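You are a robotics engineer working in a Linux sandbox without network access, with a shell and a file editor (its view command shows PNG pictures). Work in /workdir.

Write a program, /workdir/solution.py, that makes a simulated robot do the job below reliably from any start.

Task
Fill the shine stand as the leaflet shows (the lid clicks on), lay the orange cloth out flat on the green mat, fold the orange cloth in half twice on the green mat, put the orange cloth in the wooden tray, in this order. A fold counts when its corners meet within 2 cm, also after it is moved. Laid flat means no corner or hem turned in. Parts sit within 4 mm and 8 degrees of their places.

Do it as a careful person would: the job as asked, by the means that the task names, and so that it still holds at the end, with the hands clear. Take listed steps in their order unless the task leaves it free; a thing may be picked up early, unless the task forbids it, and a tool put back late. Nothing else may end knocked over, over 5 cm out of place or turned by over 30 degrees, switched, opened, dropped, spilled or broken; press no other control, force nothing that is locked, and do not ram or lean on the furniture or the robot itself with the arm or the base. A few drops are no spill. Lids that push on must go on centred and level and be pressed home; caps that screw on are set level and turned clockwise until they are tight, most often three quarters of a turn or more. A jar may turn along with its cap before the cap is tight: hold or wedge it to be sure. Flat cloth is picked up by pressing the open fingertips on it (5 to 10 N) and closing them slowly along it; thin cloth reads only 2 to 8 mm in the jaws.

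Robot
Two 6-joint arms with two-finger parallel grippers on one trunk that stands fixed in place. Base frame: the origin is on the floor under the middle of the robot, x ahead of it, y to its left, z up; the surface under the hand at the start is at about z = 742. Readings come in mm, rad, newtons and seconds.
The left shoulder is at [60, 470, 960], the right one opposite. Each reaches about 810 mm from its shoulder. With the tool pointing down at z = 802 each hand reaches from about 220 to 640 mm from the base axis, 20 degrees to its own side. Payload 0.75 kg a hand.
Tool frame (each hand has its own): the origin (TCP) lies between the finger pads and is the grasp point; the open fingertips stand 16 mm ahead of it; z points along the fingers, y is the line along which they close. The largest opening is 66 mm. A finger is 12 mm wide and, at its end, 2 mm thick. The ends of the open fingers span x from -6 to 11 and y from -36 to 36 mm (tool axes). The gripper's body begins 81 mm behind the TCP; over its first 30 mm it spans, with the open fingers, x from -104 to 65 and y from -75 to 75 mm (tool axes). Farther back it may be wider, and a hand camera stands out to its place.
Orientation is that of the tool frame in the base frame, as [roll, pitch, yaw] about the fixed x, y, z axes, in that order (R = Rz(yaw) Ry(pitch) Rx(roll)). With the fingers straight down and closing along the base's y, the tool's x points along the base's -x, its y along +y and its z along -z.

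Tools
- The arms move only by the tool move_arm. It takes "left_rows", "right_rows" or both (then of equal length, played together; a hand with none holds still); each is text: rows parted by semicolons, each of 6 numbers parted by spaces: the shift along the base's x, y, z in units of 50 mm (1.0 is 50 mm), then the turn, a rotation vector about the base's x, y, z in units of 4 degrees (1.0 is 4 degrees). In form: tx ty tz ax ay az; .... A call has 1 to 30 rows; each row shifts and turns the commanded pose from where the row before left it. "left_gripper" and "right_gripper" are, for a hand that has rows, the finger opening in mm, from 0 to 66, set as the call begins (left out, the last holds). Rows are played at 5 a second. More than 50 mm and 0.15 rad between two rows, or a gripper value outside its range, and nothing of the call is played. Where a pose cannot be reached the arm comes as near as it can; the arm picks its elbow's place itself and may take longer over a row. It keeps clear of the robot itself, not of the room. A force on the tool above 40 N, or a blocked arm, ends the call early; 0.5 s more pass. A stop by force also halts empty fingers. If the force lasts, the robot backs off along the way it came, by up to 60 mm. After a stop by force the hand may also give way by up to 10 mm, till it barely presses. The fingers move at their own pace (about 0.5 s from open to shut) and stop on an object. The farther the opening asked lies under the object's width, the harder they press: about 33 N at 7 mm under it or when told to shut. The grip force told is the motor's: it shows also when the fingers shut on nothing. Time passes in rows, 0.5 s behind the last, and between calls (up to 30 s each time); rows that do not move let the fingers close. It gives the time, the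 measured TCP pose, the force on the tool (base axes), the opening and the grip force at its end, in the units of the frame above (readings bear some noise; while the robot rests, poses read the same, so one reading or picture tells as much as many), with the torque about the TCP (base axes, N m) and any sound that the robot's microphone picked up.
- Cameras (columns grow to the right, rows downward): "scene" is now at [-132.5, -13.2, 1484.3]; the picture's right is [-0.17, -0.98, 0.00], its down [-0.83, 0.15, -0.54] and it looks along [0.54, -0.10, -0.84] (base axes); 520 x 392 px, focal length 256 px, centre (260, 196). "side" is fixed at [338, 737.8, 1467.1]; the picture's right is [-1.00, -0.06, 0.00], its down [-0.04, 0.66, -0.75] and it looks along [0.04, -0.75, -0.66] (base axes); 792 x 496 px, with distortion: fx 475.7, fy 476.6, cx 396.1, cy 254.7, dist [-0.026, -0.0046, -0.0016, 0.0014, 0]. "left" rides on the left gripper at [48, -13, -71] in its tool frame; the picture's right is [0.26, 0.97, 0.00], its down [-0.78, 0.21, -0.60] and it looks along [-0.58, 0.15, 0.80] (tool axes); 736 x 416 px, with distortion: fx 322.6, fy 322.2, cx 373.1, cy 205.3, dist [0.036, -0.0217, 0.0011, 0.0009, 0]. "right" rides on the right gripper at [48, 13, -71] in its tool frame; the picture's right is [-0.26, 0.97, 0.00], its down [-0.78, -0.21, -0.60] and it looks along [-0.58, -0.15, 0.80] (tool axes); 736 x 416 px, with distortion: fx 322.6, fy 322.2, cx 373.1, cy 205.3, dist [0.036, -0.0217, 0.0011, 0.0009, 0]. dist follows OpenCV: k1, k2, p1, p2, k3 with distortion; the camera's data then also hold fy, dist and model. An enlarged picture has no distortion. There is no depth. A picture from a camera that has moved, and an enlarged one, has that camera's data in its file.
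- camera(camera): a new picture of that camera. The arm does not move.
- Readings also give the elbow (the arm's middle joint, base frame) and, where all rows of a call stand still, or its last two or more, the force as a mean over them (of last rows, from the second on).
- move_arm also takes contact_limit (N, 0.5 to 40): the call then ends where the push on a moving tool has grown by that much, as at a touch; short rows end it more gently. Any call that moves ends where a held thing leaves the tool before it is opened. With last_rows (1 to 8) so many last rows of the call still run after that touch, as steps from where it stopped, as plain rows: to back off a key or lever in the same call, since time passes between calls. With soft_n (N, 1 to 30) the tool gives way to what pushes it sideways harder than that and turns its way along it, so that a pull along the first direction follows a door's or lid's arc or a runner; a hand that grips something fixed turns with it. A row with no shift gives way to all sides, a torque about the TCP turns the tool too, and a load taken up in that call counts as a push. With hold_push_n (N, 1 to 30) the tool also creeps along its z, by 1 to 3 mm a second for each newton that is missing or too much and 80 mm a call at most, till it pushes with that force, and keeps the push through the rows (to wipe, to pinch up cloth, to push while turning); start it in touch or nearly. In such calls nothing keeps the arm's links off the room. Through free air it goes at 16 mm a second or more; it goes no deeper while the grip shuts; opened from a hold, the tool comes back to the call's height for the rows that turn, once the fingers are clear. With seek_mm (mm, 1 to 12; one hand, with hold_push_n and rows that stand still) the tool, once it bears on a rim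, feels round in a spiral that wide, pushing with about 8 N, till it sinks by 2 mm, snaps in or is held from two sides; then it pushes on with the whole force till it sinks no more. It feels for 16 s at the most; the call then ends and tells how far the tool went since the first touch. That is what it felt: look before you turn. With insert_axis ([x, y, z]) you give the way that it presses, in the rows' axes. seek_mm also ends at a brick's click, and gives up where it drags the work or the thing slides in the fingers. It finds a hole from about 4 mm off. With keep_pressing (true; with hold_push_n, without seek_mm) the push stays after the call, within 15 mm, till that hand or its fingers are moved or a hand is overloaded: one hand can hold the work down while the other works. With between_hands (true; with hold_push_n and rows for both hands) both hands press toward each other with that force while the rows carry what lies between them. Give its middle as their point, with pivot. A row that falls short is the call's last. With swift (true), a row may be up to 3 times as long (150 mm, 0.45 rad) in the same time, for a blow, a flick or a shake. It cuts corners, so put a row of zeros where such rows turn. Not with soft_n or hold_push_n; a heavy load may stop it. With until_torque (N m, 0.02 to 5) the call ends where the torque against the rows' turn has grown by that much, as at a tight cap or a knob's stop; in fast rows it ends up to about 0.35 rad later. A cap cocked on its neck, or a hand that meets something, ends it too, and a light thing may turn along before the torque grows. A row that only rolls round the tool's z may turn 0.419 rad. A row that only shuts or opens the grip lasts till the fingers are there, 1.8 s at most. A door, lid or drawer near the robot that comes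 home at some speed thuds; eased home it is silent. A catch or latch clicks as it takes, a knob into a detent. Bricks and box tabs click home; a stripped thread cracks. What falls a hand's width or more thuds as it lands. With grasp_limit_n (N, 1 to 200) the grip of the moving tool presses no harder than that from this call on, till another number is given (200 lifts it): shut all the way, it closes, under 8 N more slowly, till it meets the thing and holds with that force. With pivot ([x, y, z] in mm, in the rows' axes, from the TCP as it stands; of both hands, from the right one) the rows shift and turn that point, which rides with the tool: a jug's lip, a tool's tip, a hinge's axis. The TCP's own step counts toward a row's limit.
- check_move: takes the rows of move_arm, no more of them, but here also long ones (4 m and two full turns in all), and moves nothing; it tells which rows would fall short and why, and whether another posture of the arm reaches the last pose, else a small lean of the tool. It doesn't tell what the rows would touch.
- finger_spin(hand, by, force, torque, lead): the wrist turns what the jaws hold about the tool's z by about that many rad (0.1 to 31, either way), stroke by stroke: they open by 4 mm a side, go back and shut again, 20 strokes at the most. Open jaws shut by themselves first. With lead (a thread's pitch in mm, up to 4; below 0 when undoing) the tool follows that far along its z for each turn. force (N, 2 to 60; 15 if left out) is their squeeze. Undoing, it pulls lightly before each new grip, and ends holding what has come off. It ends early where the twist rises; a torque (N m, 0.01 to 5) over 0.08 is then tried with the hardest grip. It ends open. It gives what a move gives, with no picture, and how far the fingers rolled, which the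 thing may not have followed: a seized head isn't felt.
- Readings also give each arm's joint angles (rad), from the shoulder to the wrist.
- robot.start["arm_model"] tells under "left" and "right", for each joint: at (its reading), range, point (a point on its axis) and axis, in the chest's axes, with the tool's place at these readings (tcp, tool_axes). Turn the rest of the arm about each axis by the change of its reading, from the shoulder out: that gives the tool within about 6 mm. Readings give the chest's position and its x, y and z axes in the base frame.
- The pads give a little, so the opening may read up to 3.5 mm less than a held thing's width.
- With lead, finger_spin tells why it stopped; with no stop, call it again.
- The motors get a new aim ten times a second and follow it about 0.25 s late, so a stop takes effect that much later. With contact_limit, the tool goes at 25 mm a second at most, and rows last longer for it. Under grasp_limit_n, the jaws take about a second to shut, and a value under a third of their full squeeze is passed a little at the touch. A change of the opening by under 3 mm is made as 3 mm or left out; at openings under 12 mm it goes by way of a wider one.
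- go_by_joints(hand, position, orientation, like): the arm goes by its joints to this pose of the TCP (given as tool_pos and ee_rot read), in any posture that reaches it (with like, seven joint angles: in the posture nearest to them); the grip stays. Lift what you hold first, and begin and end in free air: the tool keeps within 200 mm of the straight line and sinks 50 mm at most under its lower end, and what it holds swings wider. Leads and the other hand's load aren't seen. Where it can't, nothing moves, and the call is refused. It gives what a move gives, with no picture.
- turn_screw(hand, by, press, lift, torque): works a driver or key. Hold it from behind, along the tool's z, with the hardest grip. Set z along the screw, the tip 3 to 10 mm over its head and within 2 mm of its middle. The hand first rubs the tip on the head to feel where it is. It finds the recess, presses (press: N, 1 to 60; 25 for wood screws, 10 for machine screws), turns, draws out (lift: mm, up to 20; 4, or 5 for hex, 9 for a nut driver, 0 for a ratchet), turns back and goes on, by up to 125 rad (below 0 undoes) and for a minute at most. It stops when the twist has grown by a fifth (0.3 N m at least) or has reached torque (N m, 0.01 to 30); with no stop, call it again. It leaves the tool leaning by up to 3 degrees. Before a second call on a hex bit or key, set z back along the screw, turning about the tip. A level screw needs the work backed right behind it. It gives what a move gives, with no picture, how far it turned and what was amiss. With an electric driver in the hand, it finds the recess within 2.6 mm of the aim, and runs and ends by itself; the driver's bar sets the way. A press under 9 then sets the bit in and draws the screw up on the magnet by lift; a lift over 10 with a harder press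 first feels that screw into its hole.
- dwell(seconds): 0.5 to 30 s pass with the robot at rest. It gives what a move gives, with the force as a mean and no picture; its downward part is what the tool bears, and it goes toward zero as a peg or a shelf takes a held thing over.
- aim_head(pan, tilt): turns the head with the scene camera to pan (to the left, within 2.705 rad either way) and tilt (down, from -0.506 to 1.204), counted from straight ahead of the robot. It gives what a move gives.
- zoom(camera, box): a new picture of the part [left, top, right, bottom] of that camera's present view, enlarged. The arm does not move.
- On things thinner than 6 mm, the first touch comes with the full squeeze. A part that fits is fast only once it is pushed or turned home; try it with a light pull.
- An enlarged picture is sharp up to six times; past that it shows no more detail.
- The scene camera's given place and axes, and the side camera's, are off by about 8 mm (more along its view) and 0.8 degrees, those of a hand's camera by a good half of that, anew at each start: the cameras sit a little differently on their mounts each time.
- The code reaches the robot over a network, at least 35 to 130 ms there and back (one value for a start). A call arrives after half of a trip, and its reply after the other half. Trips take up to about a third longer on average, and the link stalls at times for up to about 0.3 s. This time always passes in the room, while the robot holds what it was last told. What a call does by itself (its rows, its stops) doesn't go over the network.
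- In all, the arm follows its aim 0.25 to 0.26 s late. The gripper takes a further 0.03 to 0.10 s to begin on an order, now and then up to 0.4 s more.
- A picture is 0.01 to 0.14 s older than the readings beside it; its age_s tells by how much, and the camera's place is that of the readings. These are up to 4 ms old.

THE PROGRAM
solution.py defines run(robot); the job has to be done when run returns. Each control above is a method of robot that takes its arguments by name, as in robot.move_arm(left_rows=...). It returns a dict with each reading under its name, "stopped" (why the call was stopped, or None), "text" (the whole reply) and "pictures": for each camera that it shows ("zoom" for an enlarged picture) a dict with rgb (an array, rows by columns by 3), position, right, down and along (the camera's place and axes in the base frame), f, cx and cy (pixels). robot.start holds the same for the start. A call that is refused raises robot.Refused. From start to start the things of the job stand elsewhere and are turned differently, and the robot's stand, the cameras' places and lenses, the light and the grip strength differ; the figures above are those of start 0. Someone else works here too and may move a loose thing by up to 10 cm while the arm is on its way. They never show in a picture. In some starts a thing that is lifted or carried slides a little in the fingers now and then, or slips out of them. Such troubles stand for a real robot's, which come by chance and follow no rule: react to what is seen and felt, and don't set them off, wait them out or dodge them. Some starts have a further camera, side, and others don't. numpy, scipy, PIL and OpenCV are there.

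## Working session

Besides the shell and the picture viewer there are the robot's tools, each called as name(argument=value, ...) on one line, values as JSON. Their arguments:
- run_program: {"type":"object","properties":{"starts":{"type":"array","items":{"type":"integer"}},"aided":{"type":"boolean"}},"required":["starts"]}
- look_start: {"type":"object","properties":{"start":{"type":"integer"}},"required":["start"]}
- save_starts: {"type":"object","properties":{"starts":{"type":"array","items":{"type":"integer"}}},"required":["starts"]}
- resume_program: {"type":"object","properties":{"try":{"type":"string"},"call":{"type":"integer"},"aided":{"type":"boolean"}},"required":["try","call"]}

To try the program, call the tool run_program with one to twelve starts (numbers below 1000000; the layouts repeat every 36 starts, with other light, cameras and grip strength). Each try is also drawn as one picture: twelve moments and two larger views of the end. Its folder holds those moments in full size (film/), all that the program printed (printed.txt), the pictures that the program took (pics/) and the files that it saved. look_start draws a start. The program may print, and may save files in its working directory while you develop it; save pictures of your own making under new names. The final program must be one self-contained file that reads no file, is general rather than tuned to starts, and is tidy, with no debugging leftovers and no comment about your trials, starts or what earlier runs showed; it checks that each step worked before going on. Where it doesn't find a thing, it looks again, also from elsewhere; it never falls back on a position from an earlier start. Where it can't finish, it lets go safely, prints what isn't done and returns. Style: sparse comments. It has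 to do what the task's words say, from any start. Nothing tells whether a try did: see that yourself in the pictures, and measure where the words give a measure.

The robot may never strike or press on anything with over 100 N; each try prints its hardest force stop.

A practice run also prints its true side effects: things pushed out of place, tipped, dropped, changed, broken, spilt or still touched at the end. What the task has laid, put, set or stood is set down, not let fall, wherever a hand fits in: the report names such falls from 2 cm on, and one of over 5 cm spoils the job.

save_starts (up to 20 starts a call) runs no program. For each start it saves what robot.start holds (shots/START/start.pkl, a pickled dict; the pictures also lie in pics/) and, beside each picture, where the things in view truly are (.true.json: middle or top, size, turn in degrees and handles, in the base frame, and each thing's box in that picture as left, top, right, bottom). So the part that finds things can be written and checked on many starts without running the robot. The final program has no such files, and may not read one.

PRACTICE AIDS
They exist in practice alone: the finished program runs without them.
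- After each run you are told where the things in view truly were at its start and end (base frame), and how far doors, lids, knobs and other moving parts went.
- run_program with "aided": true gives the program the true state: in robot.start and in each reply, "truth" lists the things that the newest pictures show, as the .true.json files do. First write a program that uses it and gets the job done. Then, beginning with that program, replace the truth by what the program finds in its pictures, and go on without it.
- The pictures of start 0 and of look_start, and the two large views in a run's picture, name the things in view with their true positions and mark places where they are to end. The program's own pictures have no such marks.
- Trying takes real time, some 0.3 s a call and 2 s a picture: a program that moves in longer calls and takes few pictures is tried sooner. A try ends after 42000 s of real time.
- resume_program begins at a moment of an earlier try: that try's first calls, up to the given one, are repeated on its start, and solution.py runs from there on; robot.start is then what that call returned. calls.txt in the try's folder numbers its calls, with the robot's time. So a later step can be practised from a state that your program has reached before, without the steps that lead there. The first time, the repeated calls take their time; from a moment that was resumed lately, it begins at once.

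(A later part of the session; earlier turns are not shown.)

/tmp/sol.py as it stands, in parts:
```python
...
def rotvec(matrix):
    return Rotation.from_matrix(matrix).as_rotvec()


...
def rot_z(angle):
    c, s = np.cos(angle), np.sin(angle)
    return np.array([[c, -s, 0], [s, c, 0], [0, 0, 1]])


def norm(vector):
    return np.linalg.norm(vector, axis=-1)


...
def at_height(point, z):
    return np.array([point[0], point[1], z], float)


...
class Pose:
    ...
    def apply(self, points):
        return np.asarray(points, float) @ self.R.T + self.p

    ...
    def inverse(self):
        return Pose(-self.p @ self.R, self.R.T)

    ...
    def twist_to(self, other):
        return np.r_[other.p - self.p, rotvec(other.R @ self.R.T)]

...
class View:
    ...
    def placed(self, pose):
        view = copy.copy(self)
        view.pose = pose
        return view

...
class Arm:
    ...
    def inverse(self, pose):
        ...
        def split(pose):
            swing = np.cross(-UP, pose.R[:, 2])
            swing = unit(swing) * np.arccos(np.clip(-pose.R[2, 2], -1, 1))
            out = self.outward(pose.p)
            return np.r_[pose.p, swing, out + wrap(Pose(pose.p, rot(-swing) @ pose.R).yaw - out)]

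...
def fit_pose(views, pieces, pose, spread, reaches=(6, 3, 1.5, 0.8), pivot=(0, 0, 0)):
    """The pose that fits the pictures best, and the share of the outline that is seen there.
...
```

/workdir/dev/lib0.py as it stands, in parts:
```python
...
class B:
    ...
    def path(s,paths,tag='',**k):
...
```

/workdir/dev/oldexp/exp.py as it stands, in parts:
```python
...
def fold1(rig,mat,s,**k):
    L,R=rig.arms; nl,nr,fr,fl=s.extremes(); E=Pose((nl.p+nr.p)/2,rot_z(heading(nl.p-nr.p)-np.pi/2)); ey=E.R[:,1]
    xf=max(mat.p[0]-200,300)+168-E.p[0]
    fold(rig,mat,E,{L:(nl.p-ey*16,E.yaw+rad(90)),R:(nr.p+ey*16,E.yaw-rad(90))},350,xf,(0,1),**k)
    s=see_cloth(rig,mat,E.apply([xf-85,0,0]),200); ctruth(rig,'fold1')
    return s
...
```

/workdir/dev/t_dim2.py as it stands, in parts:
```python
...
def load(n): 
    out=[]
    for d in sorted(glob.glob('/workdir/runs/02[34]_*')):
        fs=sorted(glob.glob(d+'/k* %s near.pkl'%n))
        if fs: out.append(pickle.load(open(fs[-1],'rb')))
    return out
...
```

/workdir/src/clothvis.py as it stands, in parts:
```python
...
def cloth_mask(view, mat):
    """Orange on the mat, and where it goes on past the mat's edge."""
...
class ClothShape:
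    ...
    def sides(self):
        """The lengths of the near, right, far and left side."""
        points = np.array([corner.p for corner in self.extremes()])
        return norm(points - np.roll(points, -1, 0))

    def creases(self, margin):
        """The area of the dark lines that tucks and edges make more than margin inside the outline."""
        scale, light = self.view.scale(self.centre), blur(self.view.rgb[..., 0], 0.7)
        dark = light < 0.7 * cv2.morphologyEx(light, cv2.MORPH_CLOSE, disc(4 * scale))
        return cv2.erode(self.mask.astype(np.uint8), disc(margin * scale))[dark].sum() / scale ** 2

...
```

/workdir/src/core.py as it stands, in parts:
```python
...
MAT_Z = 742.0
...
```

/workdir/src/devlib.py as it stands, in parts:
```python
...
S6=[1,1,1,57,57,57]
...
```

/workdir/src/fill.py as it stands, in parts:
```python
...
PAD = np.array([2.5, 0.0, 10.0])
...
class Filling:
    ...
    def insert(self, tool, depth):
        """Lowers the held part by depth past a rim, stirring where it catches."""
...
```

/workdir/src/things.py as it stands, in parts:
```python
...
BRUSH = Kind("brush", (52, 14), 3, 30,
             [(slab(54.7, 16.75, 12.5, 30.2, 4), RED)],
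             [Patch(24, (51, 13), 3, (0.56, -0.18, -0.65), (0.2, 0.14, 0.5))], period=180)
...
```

View /workdir/runs/072_start12/v_bad1.png

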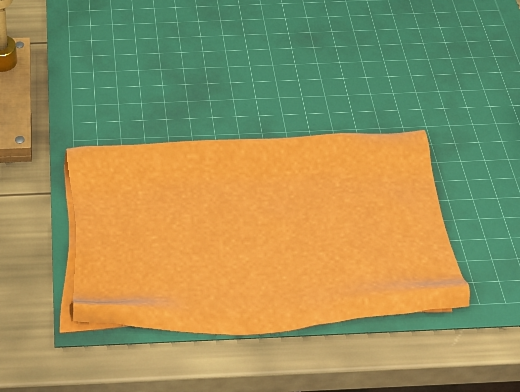

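```bash
cd /workdir && cat dev/devlib.py 2>/dev/null || cat src/devlib.py; ls dev; nproc
```

```text
import os,pickle,time,sys
from core import *
np.set_printoptions(precision=1,suppress=True,linewidth=190)
class Proxy:
    "records every call, for offline work"
    def __init__(s,robot): s._r=robot; s.start=robot.start; s.Refused=robot.Refused; s.calls=[]; s.truth={t['name']:t for t in robot.start.get('truth',[])}
    def __getattr__(s,n):
        f=getattr(s._r,n)
        def g(**k):
            try: r=f(**k)
            except s.Refused as e: log('REFUSED',len(s.calls),n,e); raise
            s.calls.append((n,k,r))
            if r.get('pictures'): s.truth.update({t['name']:t for t in r.get('truth',[])})
            if r['stopped']: log('STOPPED',len(s.calls),r['stopped'])
            if not r.get('pictures'):
                for l in r['text'].split('\n'):
                    if not l.startswith(('t:','left_','right_','left joints','right joints','chest','head pan','stops so far')) and l.strip() and l!=r['stopped']: log('TEXT',len(s.calls),l[:200])
            return r
        return g
_f=None
def log(*a,**k):
    global _f
    if _f is None: _f=open('log.txt','w')
    print(*a,file=_f,flush=True,**k)
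def save_state(rig,name,**extra):
    r=rig.robot; rig.robot=None
    pickle.dump((rig,extra),open(name+'.pkl','wb')); rig.robot=r; log('state',name,'at call',len(r.calls))
def load_state(robot,path):
    rig,extra=pickle.load(open(path,'rb')); rig.robot=robot; rig.snaps=0; return rig,extra
def cloth_truth(rig,mat,tag=''):
    v=rig.head_view(mat.p-[25,0,0],310); t=rig.robot.truth['orange cloth']; c=np.array(t['own_corners'])
    log(tag,len(rig.robot.calls),'cloth',(c-at_height(mat.p,0)).astype(int).tolist(),t['lies_open'],t['top_z'],'sides',norm(c-np.roll(c,-1,0)))
    return c
def peek(rig,p,r=150):
    if 'side' not in SIDE: return
    v=SIDE['side']; c=v.project(p); h=r*v.scale(p)*np.array([1,.63])
    rig.robot.zoom(camera='side',box=[float(x) for x in np.r_[c-h,c+h]])
SIDE={}
def side_init(rig):
    try: SIDE['side']=View(rig.robot.camera(camera='side')['pictures']['side'])
    except Exception as e: log('no side',e)
S6=[1,1,1,57,57,57]
def st(rig,tag,*arms):
    log(tag,len(rig.robot.calls),*['%s %.1f %.1f %.1f F%d %d %d o%.1f'%(a.side[0],*a.aim.twist_to(a.pose)[:3],*a.force.round(),a.opening) for a in arms or rig.arms])
def begin(robot):
    from calib import find_mat,calibrate_hands
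    robot=Proxy(robot); rig=Rig(robot); path='/workdir/cache/%d.pkl'%start_no()
    if os.path.exists(path):
        old,ex=pickle.load(open(path,'rb')); mat,tm=ex['mat'],ex['true_mat']; rig.head=old.head
        for a,b in zip(rig.arms,old.arms): a.calibration=b.calibration; a.lead=b.lead
        for arm in rig.arms: rig.jump(arm,arm.home)
        rig.take(robot.aim_head(pan=-0.06,tilt=0.88)); rig.take(robot.dwell(seconds=.5))
        from calib import fit_grid
        rig.head=rig.head.placed(fit_grid(rig.head_view(mat.p-[25,0,0],310),mat,(8,4,2))[0].pose)
    else:
        for arm in rig.arms: rig.jump(arm,arm.home)
        mat=find_mat(rig); tm=np.array(robot.truth['green mat']['top'])
        calibrate_hands(rig,mat); rig.park(); save_state(rig,'cal',mat=mat,true_mat=tm)
    from calib import recentre
    mat=recentre(rig,mat); side_init(rig); TM.append(tm)
    return rig,mat
TM=[]
def resume(robot,path):
    rig,ex=load_state(Proxy(robot),'/workdir/runs/'+path+'.pkl'); TM.append(ex['true_mat']); side_init(rig); return rig,ex['mat']
def checkpoint(rig,mat,name): save_state(rig,name,mat=mat,true_mat=TM[0])
def start_no(): return int(os.getcwd().split('start')[-1].split('_')[0])
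def ctruth(rig,tag=''):
    t=rig.robot.truth.get('orange cloth')
    if not t or not TM: return
    c=np.array(t['own_corners'])-TM[0]
    log(tag,len(rig.robot.calls),'TRUE',c.astype(int).tolist(),t['lies_open'],t['top_z'],'sides',norm(c-np.roll(c,-1,0)))
    return c
NAMES={'wax tin':'small wax tin','tin lid':'blue tin lid','bottle':'white lotion bottle','dauber':'dauber','brush':'red shine brush'}
def ptruth(rig,mat,kind,pose):
    t=rig.robot.truth.get(NAMES[kind.name])
    if not t or not TM: return ''
    return 'TRUE %.1f %.1f %.1f t%d'%(*(mat.apply(np.array(t['centre'])-TM[0])-pose.apply([0,0,kind.height/2])),t['tilt'])
KEPT=[]
def keep(name,*a):
    KEPT.append(name); pickle.dump(a,open('k%02d %s.pkl'%(len(KEPT),name),'wb'))

_play=Rig.play
def _checked(self,paths,**k):
    from clear import hand_points,Solid
    from scipy.spatial import cKDTree
    P=hand_points(40); B=Solid(Pose([-120,0,0]),(300,700),0,870); n=len(next(iter(paths.values()))); gap=body=stand=999
    for i in list(range(0,n,2))+[n-1]:
        a,b=[(paths[x][i] if x in paths else x.aim).apply(P) for x in self.arms]
        gap=min(gap,cKDTree(a).query(b[::2],distance_upper_bound=60)[0].min()); body=min(body,B.distance(a).min(),B.distance(b).min())
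        if VS: stand=min(stand,*[S.distance(np.r_[a,b]).min() for S in VS])
    if gap<8 or body<5 or stand<15: log('TEXT close',len(self.robot.calls),'gap %.0f body %.0f stand %.0f'%(gap,body,stand))
    return _play(self,paths,**k)
Rig.play=_checked
def spread(c,n):
    if c is None: return ''
    d=c[:,None]-c[None]
    if n==1: d=np.array([c[3]-c[0],c[2]-c[1]])
    return 'xy %.0f 3d %.0f'%(norm(d[...,:2]).max(),norm(d).max())+(' %s'%d.astype(int).tolist() if n==1 else '')
def snap(rig,name,point,radius):
    v=rig.head_view(point,radius); cv2.imwrite('v_%s.png'%name,v.rgb[...,::-1]); return v
def sidesnap(rig,name,p,r):
    if 'side' not in SIDE: return
    v=SIDE['side']; c=v.project(p); h=r*v.scale(p)*np.array([1,.63])
    cv2.imwrite('v_%s.png'%name,rig.robot.zoom(camera='side',box=[float(x) for x in np.r_[c-h,c+h]])['pictures']['zoom']['rgb'][...,::-1])

def true_corners(f): return f.mat.apply(np.array(f.rig.robot.truth['orange cloth']['own_corners'])-TM[0])
def I(v): return str(np.round(v).astype(int).tolist()).replace(' ','')
def note(f,name,shape,F,pts=()):
    cv2.imwrite('v_%s.png'%name,shape.view.rgb[...,::-1]); c=true_corners(f); keep(name,shape.view,f.mat,F,c)
    log('NOTE',name,'FL,FR,NR,NL',I(F.local(c)),'seen',I(F.local(pts)[:,:2]) if len(pts) else '')

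VS=[]
def virtual_stand(mat):
    from things import BOTTLE_POCKET,BUSH,TIN_POCKET,SLOT
    from clear import Solid,post
    S=mat@Pose([25.5,325,0])
    VS[:]=[Solid(S,(65,90),0,758),post(S.apply([*BOTTLE_POCKET,0]),16,818),post(S.apply([*BUSH,0]),13,854),post(S.apply([*TIN_POCKET,0]),27,782),Solid(S@Pose([*SLOT,0]),(17,55),0,780)]
def again(f,step,s):
    from cloth import Mishap
    for k in range(3):
        try: return step(s)
        except Mishap as e:
            log('TROUBLE',step.__name__,e)
            if 'pinch' not in str(e) and 'moved' not in str(e): raise
            f.rig.move({a:[a.aim.shifted(-UP*15*(a.opening<15))] for a in f.rig.arms},step=10)
            f.rig.move({a:[a.aim.shifted(UP*110)] for a in f.rig.arms},grip=40,step=15); f.rig.park(); s=f.see()
    raise Trouble('gave up')

def away(rig):
    "fewer things in view at the end"
    rig.robot.aim_head(pan=-2.6,tilt=-.4)
    if min(a.opening for a in rig.arms)>15: rig.move({a:[a.tool(a.shoulder+[420,0,330],0,1.5)] for a in rig.arms})
Arm.cocked=False

def report(f,step,s):
    name=dict(spread='flat0',flatten='flat',fold_once='fold1',fold_again='fold2',stow='tray').get(step,step); c=true_corners(f)
    note(f,name,s,f.place if name=='fold2' else f.mat)
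    if 'flat' in name: log('RESULT flat',f.rig.robot.truth['orange cloth']['lies_open'],I(norm(c-np.roll(c,-1,0))))
    if name=='fold1': log('RESULT f1',spread(c,1))
    if name=='fold2': log('RESULT f2',spread(c,2),I(f.place.local(c)))
    if name=='face': log('RESULT face',spread(c,2))
    if name=='tray': log('RESULT stow',spread(c,2),I(f.mat.local(c)))
    else: checkpoint(f.rig,f.mat,name)
__pycache__
a1.py
a2.py
a3.py
a4.py
a5.py
a6.py
a7.py
a8.py
a9.py
build.py
carve.py
chk.py
cloth_064.py
cloth_066.py
cloth_069.py
cloth_070.py
cloth_071.py
cloth_d2.py
cloth_flip.py
cloth_m2.py
data.py
dry.py
ed.py
edge3d.py
fill019.py
fill024.py
flatfeat.py
full.py
full_cloth.py
grid.py
kin.py
lib0.py
logs.sh
loss.py
mont.py
offcal.py
oldexp
pair_old.py
reach1.py
rep.py
res_stow.py
show.sh
sum.sh
survey017.py
t_cal.py
t_col.py
t_dim.py
t_dim2.py
t_f.py
t_k.py
t_pair.py
t_s.py
trace.py
tray016.py
vis.py
2
```

```bash
cd /workdir && ls runs/*/k*fold1.pkl runs/*/k*bad1.pkl | wc -l; ls runs/*/k*placed.pkl | wc -l; ls runs/*/k*fold2.pkl | wc -l
```

```text
138
155
102
```

```bash
cd /workdir/tmp && cat > ../dev/t_f1.py <<'EOF'
import sys,glob,pickle; sys.path.insert(0,'/workdir/src')
import devlib
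from clothvis import *
import clothvis; clothvis.log=lambda *a,**k:0; clothvis.I=devlib.I
I=devlib.I
rows=[]
for f in sorted(glob.glob('/workdir/runs/*/k*fold1.pkl')+glob.glob('/workdir/runs/*/k*bad1.pkl')):
    run=int(f.split('/')[3][:3])
    if run<47 and not 36<=run<=40: continue
    view,mat,F,c=pickle.load(open(f,'rb'))
    m=cloth_mask(view,mat)
    if m is None: continue
    s=ClothShape(view,m,MAT_Z+4)
    d=np.array([c[3]-c[0],c[2]-c[1]])
    rows.append((norm(d).max(),f.split('/')[3],I(d),I(s.sides()),[int(s.creases(k)) for k in (4,10,14,18,22)]))
for r in sorted(rows): print('%.0f'%r[0],*r[1:])
EOF
python3 ../dev/t_f1.py | awk 'NR%3==0 || $1>=15'
```

```text
9 040_start8 [[5,-5,2],[-1,-9,1]] [304,178,301,175] [9, 0, 0, 0, 0]
10 036_start16 [[5,-6,2],[-4,-9,0]] [305,182,304,175] [1, 0, 0, 0, 0]
10 065_start12 [[6,-8,2],[8,-3,3]] [294,173,305,183] [15, 0, 0, 0, 0]
10 039_start10 [[5,-9,2],[-3,-10,0]] [305,180,302,178] [1, 0, 0, 0, 0]
11 036_start12 [[5,-8,2],[-8,-7,2]] [310,181,305,179] [14, 0, 0, 0, 0]
11 037_start9 [[6,-9,2],[-3,-10,0]] [306,179,302,177] [1, 0, 0, 0, 0]
11 070_start12 [[-1,-11,1],[-1,-10,0]] [309,178,304,179] [9, 6, 0, 0, 0]
11 065_start4 [[5,-9,2],[-2,-11,0]] [305,179,302,178] [0, 0, 0, 0, 0]
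11 039_start2 [[-1,-8,1],[-8,-8,0]] [302,175,307,179] [2, 0, 0, 0, 0]
11 037_start2 [[5,-10,2],[-5,-9,1]] [307,181,305,181] [0, 0, 0, 0, 0]
12 070_start4 [[3,-11,2],[5,-10,2]] [307,169,301,180] [0, 0, 0, 0, 0]
12 040_start10 [[4,-11,3],[-2,-10,0]] [307,182,302,177] [16, 0, 0, 0, 0]
12 071_start12 [[4,-7,2],[-2,-12,0]] [306,182,303,179] [0, 0, 0, 0, 0]
12 066_start2 [[2,-12,2],[-9,-4,3]] [303,175,300,180] [0, 0, 0, 0, 0]
12 066_start3 [[4,-9,2],[-3,-12,0]] [304,179,302,178] [0, 0, 0, 0, 0]
12 070_start9 [[-2,-6,1],[-3,-12,1]] [305,179,304,179] [0, 0, 0, 0, 0]
13 038_start2 [[-5,-8,0],[-9,-9,2]] [309,176,304,183] [0, 0, 0, 0, 0]
13 072_start16 [[-1,-10,1],[0,-13,0]] [307,179,303,179] [0, 0, 0, 0, 0]
13 054_start12 [[12,-5,2],[3,-6,2]] [305,177,301,179] [0, 0, 0, 0, 0]
13 071_start15 [[-2,-9,1],[2,-13,0]] [309,175,302,178] [0, 0, 0, 0, 0]
13 072_start13 [[2,-12,2],[6,-12,0]] [310,167,301,177] [11, 5, 0, 0, 0]
14 036_start2 [[7,-8,2],[-13,-3,3]] [304,174,303,181] [9, 0, 0, 0, 0]
14 071_start5 [[3,-8,11],[-12,-7,0]] [301,185,311,162] [46, 14, 0, 0, 0]
14 071_start9 [[4,-8,2],[-1,-14,0]] [307,179,302,176] [0, 0, 0, 0, 0]
14 039_start11 [[10,-9,3],[8,-10,6]] [304,166,302,177] [18, 8, 0, 0, 0]
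14 072_start3 [[-4,-12,0],[3,-14,1]] [310,172,302,177] [0, 0, 0, 0, 0]
15 054_start4 [[-5,-14,0],[-3,-13,0]] [309,180,303,174] [0, 0, 0, 0, 0]
15 065_start2 [[5,-14,2],[-8,-5,0]] [302,181,302,181] [0, 0, 0, 0, 0]
15 047_start12 [[14,-4,4],[2,-6,2]] [298,180,303,181] [0, 0, 0, 0, 0]
15 037_start6 [[2,-9,2],[-2,-15,0]] [308,179,302,178] [0, 0, 0, 0, 0]
15 054_start5 [[12,-9,2],[3,-9,1]] [303,173,319,209] [0, 0, 0, 0, 0]
15 066_start4 [[-3,-15,0],[1,-14,1]] [309,176,304,176] [0, 0, 0, 0, 0]
16 066_start5 [[-14,-6,3],[-12,-4,0]] [289,177,298,175] [36, 8, 0, 0, 0]
16 072_start6 [[-4,-10,0],[4,-15,1]] [309,168,301,179] [0, 0, 0, 0, 0]
16 054_start1 [[10,-12,2],[10,-11,2]] [309,160,302,178] [0, 0, 0, 0, 0]
16 071_start3 [[-5,-11,0],[7,-14,2]] [306,168,303,177] [0, 0, 0, 0, 0]
16 036_start3 [[-3,-13,0],[-2,-16,0]] [310,175,300,177] [0, 0, 0, 0, 0]
17 036_start6 [[-1,-14,1],[3,-17,0]] [314,164,302,178] [3, 1, 0, 0, 0]
17 072_start0 [[-2,-10,0],[4,-17,0]] [309,171,302,178] [0, 0, 0, 0, 0]
18 037_start10 [[3,-17,4],[-3,-13,0]] [309,181,305,173] [33, 22, 11, 0, 0]
18 040_start15 [[8,-16,2],[7,-11,2]] [311,163,300,178] [35, 34, 2, 0, 0]
18 037_start3 [[2,-18,1],[4,-13,3]] [313,173,306,170] [7, 5, 0, 0, 0]
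19 072_start16 [[-1,-11,1],[13,-9,10]] [298,175,302,181] [10, 10, 0, 0, 0]
19 066_start8 [[9,-9,2],[4,-19,-1]] [305,160,302,177] [20, 0, 0, 0, 0]
20 040_start12 [[12,-10,12],[-7,-6,0]] [302,187,306,181] [54, 40, 1, 0, 0]
20 040_start2 [[8,-18,3],[6,-6,3]] [310,170,302,179] [33, 33, 26, 1, 0]
20 069_start16 [[3,-12,8],[-20,-1,0]] [295,186,299,173] [23, 14, 5, 0, 0]
21 054_start7 [[-6,-13,1],[13,-11,12]] [292,171,305,171] [4, 0, 0, 0, 0]
21 036_start8 [[14,-11,2],[13,-16,-5]] [307,162,304,179] [18, 0, 0, 0, 0]
22 070_start16 [[14,-10,13],[0,-7,2]] [303,175,303,176] [210, 0, 0, 0, 0]
22 036_start4 [[-6,-21,1],[3,-20,1]] [319,167,303,170] [0, 0, 0, 0, 0]
28 036_start11 [[3,-25,2],[21,-12,14]] [290,164,303,156] [4, 0, 0, 0, 0]
```

```bash
cd /workdir && grep -h placed runs/0[2-7]*/log.txt runs/0[2-3]*/printed.txt 2>/dev/null | cut -c1-90 | tail -75
```

```text
  placed 0.99 [ 0.  -0.  -0.5] [0. 0. 0.] TRUE -1.1 0.0 0.0 t0
  placed 0.7 [-1.5  0.4  0.3] [0.1 0.3 0. ] TRUE -0.7 -0.7 -0.5 t0
  placed 0.78 [ 0.8 -0.1 -0.1] [0.7 0.6 0. ] TRUE 0.7 -0.1 0.0 t0
  placed 0.84 [ 0.6 -0.1  0.2] [0.5 0.9 0.3] TRUE 1.2 -0.7 0.0 t0
  placed 0.85 [-0.4  0.1 -0.6] [-0.3 -0.4 -0. ] TRUE -0.9 -0.6 0.0 t0
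  placed 1.0 [ 1.2 -0.1 -1.7] [0.1 1.3 0. ] TRUE 1.2 -0.4 0.0 t0
  placed 0.87 [-1.1 -0.3  1.5] [ 0.7  1.  -0. ] TRUE 0.6 -0.1 -0.5 t0
  placed 0.76 [-0.2  0.9  0.8] [ 0.3  0.5 -0. ] TRUE 0.7 1.2 0.0 t0
  placed 0.88 [-0.5 -0.5  1. ] [-0.4  2.3 -0.4] TRUE 0.6 -0.1 0.0 t0
  placed 0.75 [-1.4  0.1  1.1] [-0.5 -0.7  0. ] TRUE -0.6 0.0 0.0 t0
  placed 1.0 [ 1.1  0.4 -0.6] [-0.4  1.2 -0. ] TRUE 1.5 0.2 0.0 t1
  placed 0.99 [ 0.4 -0.3  1. ] [ 1.1 -0.4  0. ] TRUE 1.1 -0.2 -0.5 t0
  placed 0.82 [-1.  -0.3 -0.1] [-0.  -0.3  0. ] TRUE -1.3 -0.8 0.0 t0
  placed 0.8 [ 0.4  1.  -0.6] [-0.2  1.5 -0.5] TRUE 0.0 0.9 0.0 t0
  placed 0.84 [-1.   1.  -0.1] [-0.3 -0.3 -0. ] TRUE -1.0 0.9 0.0 t0
  placed 0.94 [-0.   0.4 -0.8] [-0.4 -0.   0. ] TRUE 0.1 0.2 0.0 t0
  placed 0.74 [ 2.  -1.   0.2] [-1.  -2.6 -0. ] TRUE 0.3 -1.0 -0.5 t0
  placed 0.82 [-2.7  0.9 -0.1] [-0.6 -1.2 -0. ] TRUE -3.7 1.0 0.0 t0
  placed 0.73 [-0.7 -0.5  0.6] [0.2 2.1 0.1] TRUE 0.3 -1.0 0.0 t0
  placed 0.86 [-0.8  1.4 -0.5] [ 0.   0.2 -0. ] TRUE -1.9 1.1 0.0 t0
  placed 1.0 [ 0.1  0.5 -0.5] [-0.6  0.1  0. ] TRUE -0.8 1.3 0.0 t0
  placed 0.93 [-1.1  0.2  1.3] [ 0.7  0.8 -0. ] TRUE 0.2 0.1 -0.5 t0
  placed 0.79 [0.1 0.3 0.4] [0.2 0.4 0. ] TRUE 0.3 -0.2 0.0 t0
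  placed 0.9 [-1.3  0.9  0.1] [-0.3  2.4 -0.6] TRUE -0.8 1.1 0.0 t0
  placed 0.84 [-0.3  1.1 -0. ] [-0.3 -0.1  0. ] TRUE 0.1 1.2 0.0 t0
  placed 1.0 [-0.   0.7 -0.3] [-0.8 -0.   0. ] TRUE 0.2 1.4 0.0 t1
  placed 0.99 [-0.1 -0.5  0.5] [ 0.6 -0.2 -0. ] TRUE -0.4 -0.7 -0.5 t0
  placed 1.0 [-0.1  1.1 -0.6] [-0.3 -0.4 -0. ] TRUE -1.3 0.8 -0.5 t0
  placed 0.82 [-0.2 -0.2 -0.5] [-0.2 -0.5 -0. ] TRUE -1.1 -0.3 0.0 t0
  placed 0.91 [ 0.7  0.4 -0.3] [-0.3  5.6 -0.4] TRUE 0.7 -0.3 0.0 t0
  placed 0.84 [-1.4  0.9 -0.1] [-0.3  4.4 -0.5] TRUE -1.3 0.7 0.0 t0
  placed 0.83 [-1.2  1.  -0.4] [-0.2 -0.  -0. ] TRUE -1.6 0.9 0.0 t0
  placed 1.0 [ 0.8  0.2 -0.7] [-0.2  0.8  0. ] TRUE 0.5 0.0 0.0 t0
  placed 0.98 [-1.   0.6  0. ] [ 0.1  0.8 -0. ] TRUE -0.2 0.6 -0.5 t0
  placed 0.82 [0.  0.3 0. ] [ 0.3 -0.2  0. ] TRUE -0.2 -0.0 0.0 t0
  placed 0.88 [-1.9 -0.3  0.3] [ 0.1  4.5 -0.2] TRUE -1.2 -0.4 0.0 t0
  placed 0.82 [-1.6  0.9  0.3] [-0.2 -0.   0. ] TRUE -1.3 0.7 0.0 t0
  placed 1.0 [ 1.7 -1.2 -0.4] [ 1.3  1.9 -0. ] TRUE 0.8 -1.1 0.0 t2
  placed 0.81 [-0.6  0.5  0. ] [ 0.1  0.7 -0. ] TRUE -0.4 -0.4 -0.5 t0
  placed 0.83 [-0.6  0.4 -0.5] [0.3 0.1 0. ] TRUE -0.8 0.1 0.0 t0
  placed 0.91 [-1.4  1.  -0.6] [0.1 4.4 0. ] TRUE -1.4 0.5 0.0 t0
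  placed 0.77 [-1.7  1.2 -0.2] [-0.4 -0.2 -0. ] TRUE -1.6 0.7 0.0 t0
  placed 0.99 [-0.1  0.3 -1.3] [-0.3 -0.1 -0. ] TRUE -1.6 -0.2 0.0 t0
  placed 0.84 [-1.4  0.7 -0.1] [0.3 1.8 0. ] TRUE -0.0 0.5 -0.5 t0
  placed 0.75 [ 1.2 -0.4  0.1] [0.4 0.3 0. ] TRUE 1.4 -0.2 0.0 t0
  placed 0.79 [-1.6  1.1  0.1] [0.2 4.9 0. ] TRUE -1.1 0.5 0.0 t0
  placed 0.82 [-1.6  0.8  0.1] [-0.3 -0.1 -0. ] TRUE -1.2 0.6 0.0 t0
  placed 0.99 [-0.1  0.1 -1.4] [-0.1 -0.1  0. ] TRUE -1.2 -0.2 0.0 t0
  placed 1.0 [-0.8 -0.8  0.1] [-0.4 -0.3  0. ] TRUE -1.3 -0.9 -0.5 t0
  placed 0.8 [-0.1  1.3 -0.4] [-0.5 -0.8 -0. ] TRUE -0.5 0.8 0.0 t0
  placed 0.83 [-0.9  0.7  0.4] [-0.5  4.6 -0.5] TRUE -0.4 0.1 0.0 t0
  placed 0.84 [-1.2  0.3  0.3] [-0.1 -0.3  0. ] TRUE -1.5 0.2 0.0 t0
  placed 0.99 [-0.5  0.2  0. ] [-0.3 -0.5  0. ] TRUE -0.4 0.4 0.0 t0
  placed 0.82 [-0.5 -0.3 -0.5] [-0.9 -0.6  0. ] TRUE -1.2 -0.1 -0.5 t0
  placed 0.82 [-0.3  1.9 -0.3] [-0.3 -1.2  0. ] TRUE -0.8 1.2 0.0 t0
  placed 0.85 [ 0.9 -0.9 -0.9] [-1.2  4.6 -1.2] TRUE 0.7 -1.1 0.0 t0
  placed 0.81 [-0.6  1.2 -0.3] [-0.3  0.1  0. ] TRUE -1.4 1.0 0.0 t0
  placed 1.0 [ 0.1  0.4 -0.4] [-0.4  0.1  0. ] TRUE -0.3 0.2 0.0 t0
  placed 0.9 [-0.4 -0.3  0.6] [-0.   1.7 -0. ] TRUE 0.2 -0.1 -0.5 t0
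  placed 0.81 [-0.5  0.6  0. ] [ 0.2  0.  -0. ] TRUE -0.3 0.1 0.0 t0
  placed 0.85 [-0.8  0.8 -0.6] [-0.5  4.9 -0.6] TRUE -0.8 0.9 0.0 t0
  placed 0.85 [-1.1  0.6  0.2] [-0.3 -0.2 -0. ] TRUE -1.0 -0.0 0.0 t0
  placed 1.0 [-0.3 -0.2 -0.1] [ 0.2 -0.3 -0. ] TRUE 0.1 0.2 0.0 t1
  placed 0.85 [-1.1  0.9  0. ] [0.8 1.6 0. ] TRUE -1.1 0.3 -0.5 t0
  placed 0.83 [-0.  -0.4  0.1] [ 0.8  0.1 -0. ] TRUE 0.1 -0.7 0.0 t0
  placed 0.87 [-1.7  1.   0.2] [0.1 5.8 0. ] TRUE -1.0 0.4 0.0 t0
  placed 0.85 [-1.1  0.6  0.6] [ 0.2  5.7 -0.3] TRUE -0.0 -0.6 0.0 t0
  placed 0.85 [-1.7 -0.1  0.4] [ 0.1  5.4 -0.1] TRUE -1.0 -0.6 0.0 t0
  placed 0.86 [-1.6  0.6  0.2] [0.  5.4 0.2] TRUE -1.0 -0.6 0.0 t0
  placed 1.0 [-0.8  0.9  0.4] [-0.4  0.1 -0. ] TRUE -1.4 1.1 -0.5 t0
  placed 0.81 [ 1.7  0.2 -0.3] [-0.3 -0.7 -0. ] TRUE 1.3 0.2 0.0 t0
  placed 0.85 [-1.5  1.   0. ] [-0.7  5.5 -0.6] TRUE -1.4 0.1 0.0 t0
  placed 0.81 [0.2 1.4 0.3] [-0.4  4.7 -0.4] TRUE 0.5 1.1 0.0 t0
  placed 0.83 [-0.6  0.2 -0.3] [-0.1  0.1 -0. ] TRUE -0.5 0.2 0.0 t0
  placed 1.0 [ 0.2  0.8 -0.3] [-0.8  0.2  0. ] TRUE -0.5 0.4 0.0 t1
```

```bash
cd /workdir/tmp && cat > ../dev/t_br.py <<'EOF'
import sys,glob,pickle; sys.path.insert(0,'/workdir/src')
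import devlib
from fill import *
for f in sorted(glob.glob('/workdir/runs/*/k*brush placed.pkl')):
    views,pose=pickle.load(open(f,'rb'))
    goal=Pose(at_height(pose.apply([0,0,15]),748),rot_z(pose.yaw))
    out=[]
    for sp in ([1.5,1.5,1.5,.02,.02,.02],[1.5,1.5,1.5,0,.02,.02]):
        p,s=fit_pose(views,BRUSH.pieces,goal,sp); out+=[round(s,2),goal.twist_to(p)*S6]
    print(f.split('/')[3],*out)
for f in sorted(glob.glob('/workdir/runs/072*/k*brush held.pkl')):
    views,ap,grip,slip=pickle.load(open(f,'rb'))
    local = [view.placed(ap.inverse() @ view.pose) for view in views]
    pieces = [(grip.local(points), tint) for points, tint in BRUSH.pieces]
    out=[]
    for r in (0.005,0):
        slip, support = max((fit_pose(local, pieces, Pose(np.zeros(3)), [3, 0.5, 2, r, 0.06, 0.005], reaches, PAD)
                             for reaches in ((3, 1.5, 0.8), (6, 3, 1.5, 0.8), (14, 9, 6, 3, 1.5, 0.8))), key=lambda fit: fit[1])
        out+=[round(support,2),slip.apply(PAD) - PAD, np.degrees(rotvec(slip.R))]
    print(f.split('/')[3],*out)
EOF
python3 ../dev/t_br.py
```

```text
Traceback (most recent call last):
  File "/workdir/tmp/../dev/t_br.py", line 9, in <module>
    p,s=fit_pose(views,BRUSH.pieces,goal,sp); out+=[round(s,2),goal.twist_to(p)*S6]
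        ~~~~~~~~^^^^^^^^^^^^^^^^^^^^^^^^^^^^
  File "/workdir/src/things.py", line 64, in fit_pose
    colours = [log_colours(view.rgb) for view in views]
                                                 ^^^^^
TypeError: 'View' object is not iterable
```

```bash
cd /workdir/tmp && sed -i "s#glob.glob('/workdir/runs/\*/k\*brush placed.pkl')#glob.glob('/workdir/runs/072*/k*brush placed.pkl')#" ../dev/t_br.py && python3 ../dev/t_br.py
```

```text
072_start0 0.91 [-1.5 -0.1 -0.2 -0.3  5.6  0. ] 0.78 [0.4 0.5 0.2 0.6 0.  0.3]
072_start0 0.84 [-1.2 -0.1 -0.1 -0.3  4.4  0. ] 0.75 [ 0.8 -0.1 -0.9 -0.6  0.  -0.1]
072_start12 0.87 [-1.2  0.   0.4  0.1  4.5 -0. ] 0.74 [ 0.5  0.  -0.1  0.2 -0.   0. ]
072_start13 0.92 [-1.2  0.  -0.5  0.1  4.5 -0. ] 0.72 [ 0.3  0.1 -0.9  0.2  0.  -0. ]
072_start16 0.78 [-1.3  0.   0.1  0.2  4.9 -0. ] 0.66 [ 0.3  0.3 -0.3  0.4  0.   0. ]
072_start3 0.82 [-1.2 -0.1  0.4 -0.4  4.5  0. ] 0.8 [ 0.9 -0.2 -0.2 -1.1  0.  -0. ]
072_start5 0.84 [-1.2 -0.3 -0.9 -1.2  4.6  0. ] 0.81 [ 0.6 -0.6 -0.9 -2.   0.   0.1]
072_start6 0.85 [-1.3 -0.1 -0.5 -0.5  4.9 -0. ] 0.77 [ 0.3 -0.2 -1.  -0.7  0.   0.1]
072_start7 0.87 [-1.5  0.1  0.2  0.1  5.8 -0. ] 0.75 [0.3 0.8 0.1 0.4 0.  0. ]
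072_start7 0.86 [-1.5  0.1  0.7  0.2  5.7 -0. ] 0.8 [0.7 0.5 0.1 0.4 0.  0. ]
072_start7 0.85 [-1.4 -0.   0.5  0.1  5.5 -0. ] 0.79 [ 0.5  0.6  0.1  0.1  0.  -0. ]
072_start7 0.86 [-1.4  0.   0.3  0.   5.4 -0. ] 0.74 [ 0.5  0.3 -0.1  0.2  0.  -0.1]
072_start9 0.85 [-1.4 -0.2  0.1 -0.6  5.5  0. ] 0.76 [ 0.9 -0.2 -0.8 -1.1 -0.  -0.2]
072_start9 0.84 [-1.5 -0.2  0.4 -0.4  5.3 -0. ] 0.79 [0.5 0.6 0.7 0.8 0.  0.3]
072_start0 0.93 [-1.3 -0.2  1. ] [ 0.3  0.8 -0.4] 0.92 [-1.3 -0.2  1. ] [ 0.   0.9 -0.4]
072_start0 0.94 [ 0.2 -0.2 -1.6] [-2.4  2.1 -0.6] 0.89 [ 0.1 -0.4 -1.8] [ 0.   2.  -0.6]
072_start12 0.87 [ 0.4 -0.  -0.7] [ 3.4  0.2 -2.2] 0.91 [-0.1  0.  -0.9] [ 0.   1.1 -0.4]
072_start13 0.96 [-1.8  0.1  0.9] [ 4.9  0.1 -1.4] 0.92 [-1.6 -0.2  0.8] [ 0.   0.5 -0.1]
072_start16 0.89 [ 2.9 -0.1 -2. ] [ 6.7  0.2 -3.3] 0.83 [ 2.8  0.  -2. ] [ 0.   1.  -0.4]
072_start3 0.9 [-0.5 -0.1  0.8] [-0.   0.5 -0.1] 0.9 [-0.5 -0.1  0.8] [ 0.   0.5 -0.1]
072_start5 0.86 [-0.1 -0.1  0.8] [-1.2 -0.9  0.8] 0.87 [-0.2 -0.1  0.8] [ 0.  -0.8  0.5]
072_start6 0.92 [-1.   0.1  0.4] [ 7.1 -0.2  0.3] 0.82 [-1.  -0.3  0.3] [0.  0.5 0.1]
072_start7 0.91 [ 0.2 -0.4 -0.5] [ 5.7  0.2 -0.3] 0.97 [-0.1 -0.1  0.2] [ 0.   0.4 -0.3]
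072_start7 0.91 [ 0.1 -0.2 -1.1] [ 0.2  1.2 -0.3] 0.91 [ 0.1 -0.2 -1.1] [ 0.   1.3 -0.3]
072_start7 0.91 [ 0.  -0.5 -2. ] [ 4.1  1.  -0.9] 0.93 [ 0.  -0.1 -1.4] [ 0.   1.2 -0.8]
072_start7 0.89 [ 1.4 -0.2 -1. ] [3.7 0.9 0.2] 0.99 [ 1.2 -0.  -0.6] [ 0.   0.9 -0.2]
072_start9 0.88 [-1.4 -0.2  0.9] [-0.   0.6  0.6] 0.89 [-1.4 -0.2  0.9] [0.  0.6 0.6]
072_start9 0.89 [ 0.8 -0.2 -1.8] [-3.6  1.8 -0.6] 0.88 [ 0.6 -0.5 -2.1] [ 0.   1.7 -0.6]
```

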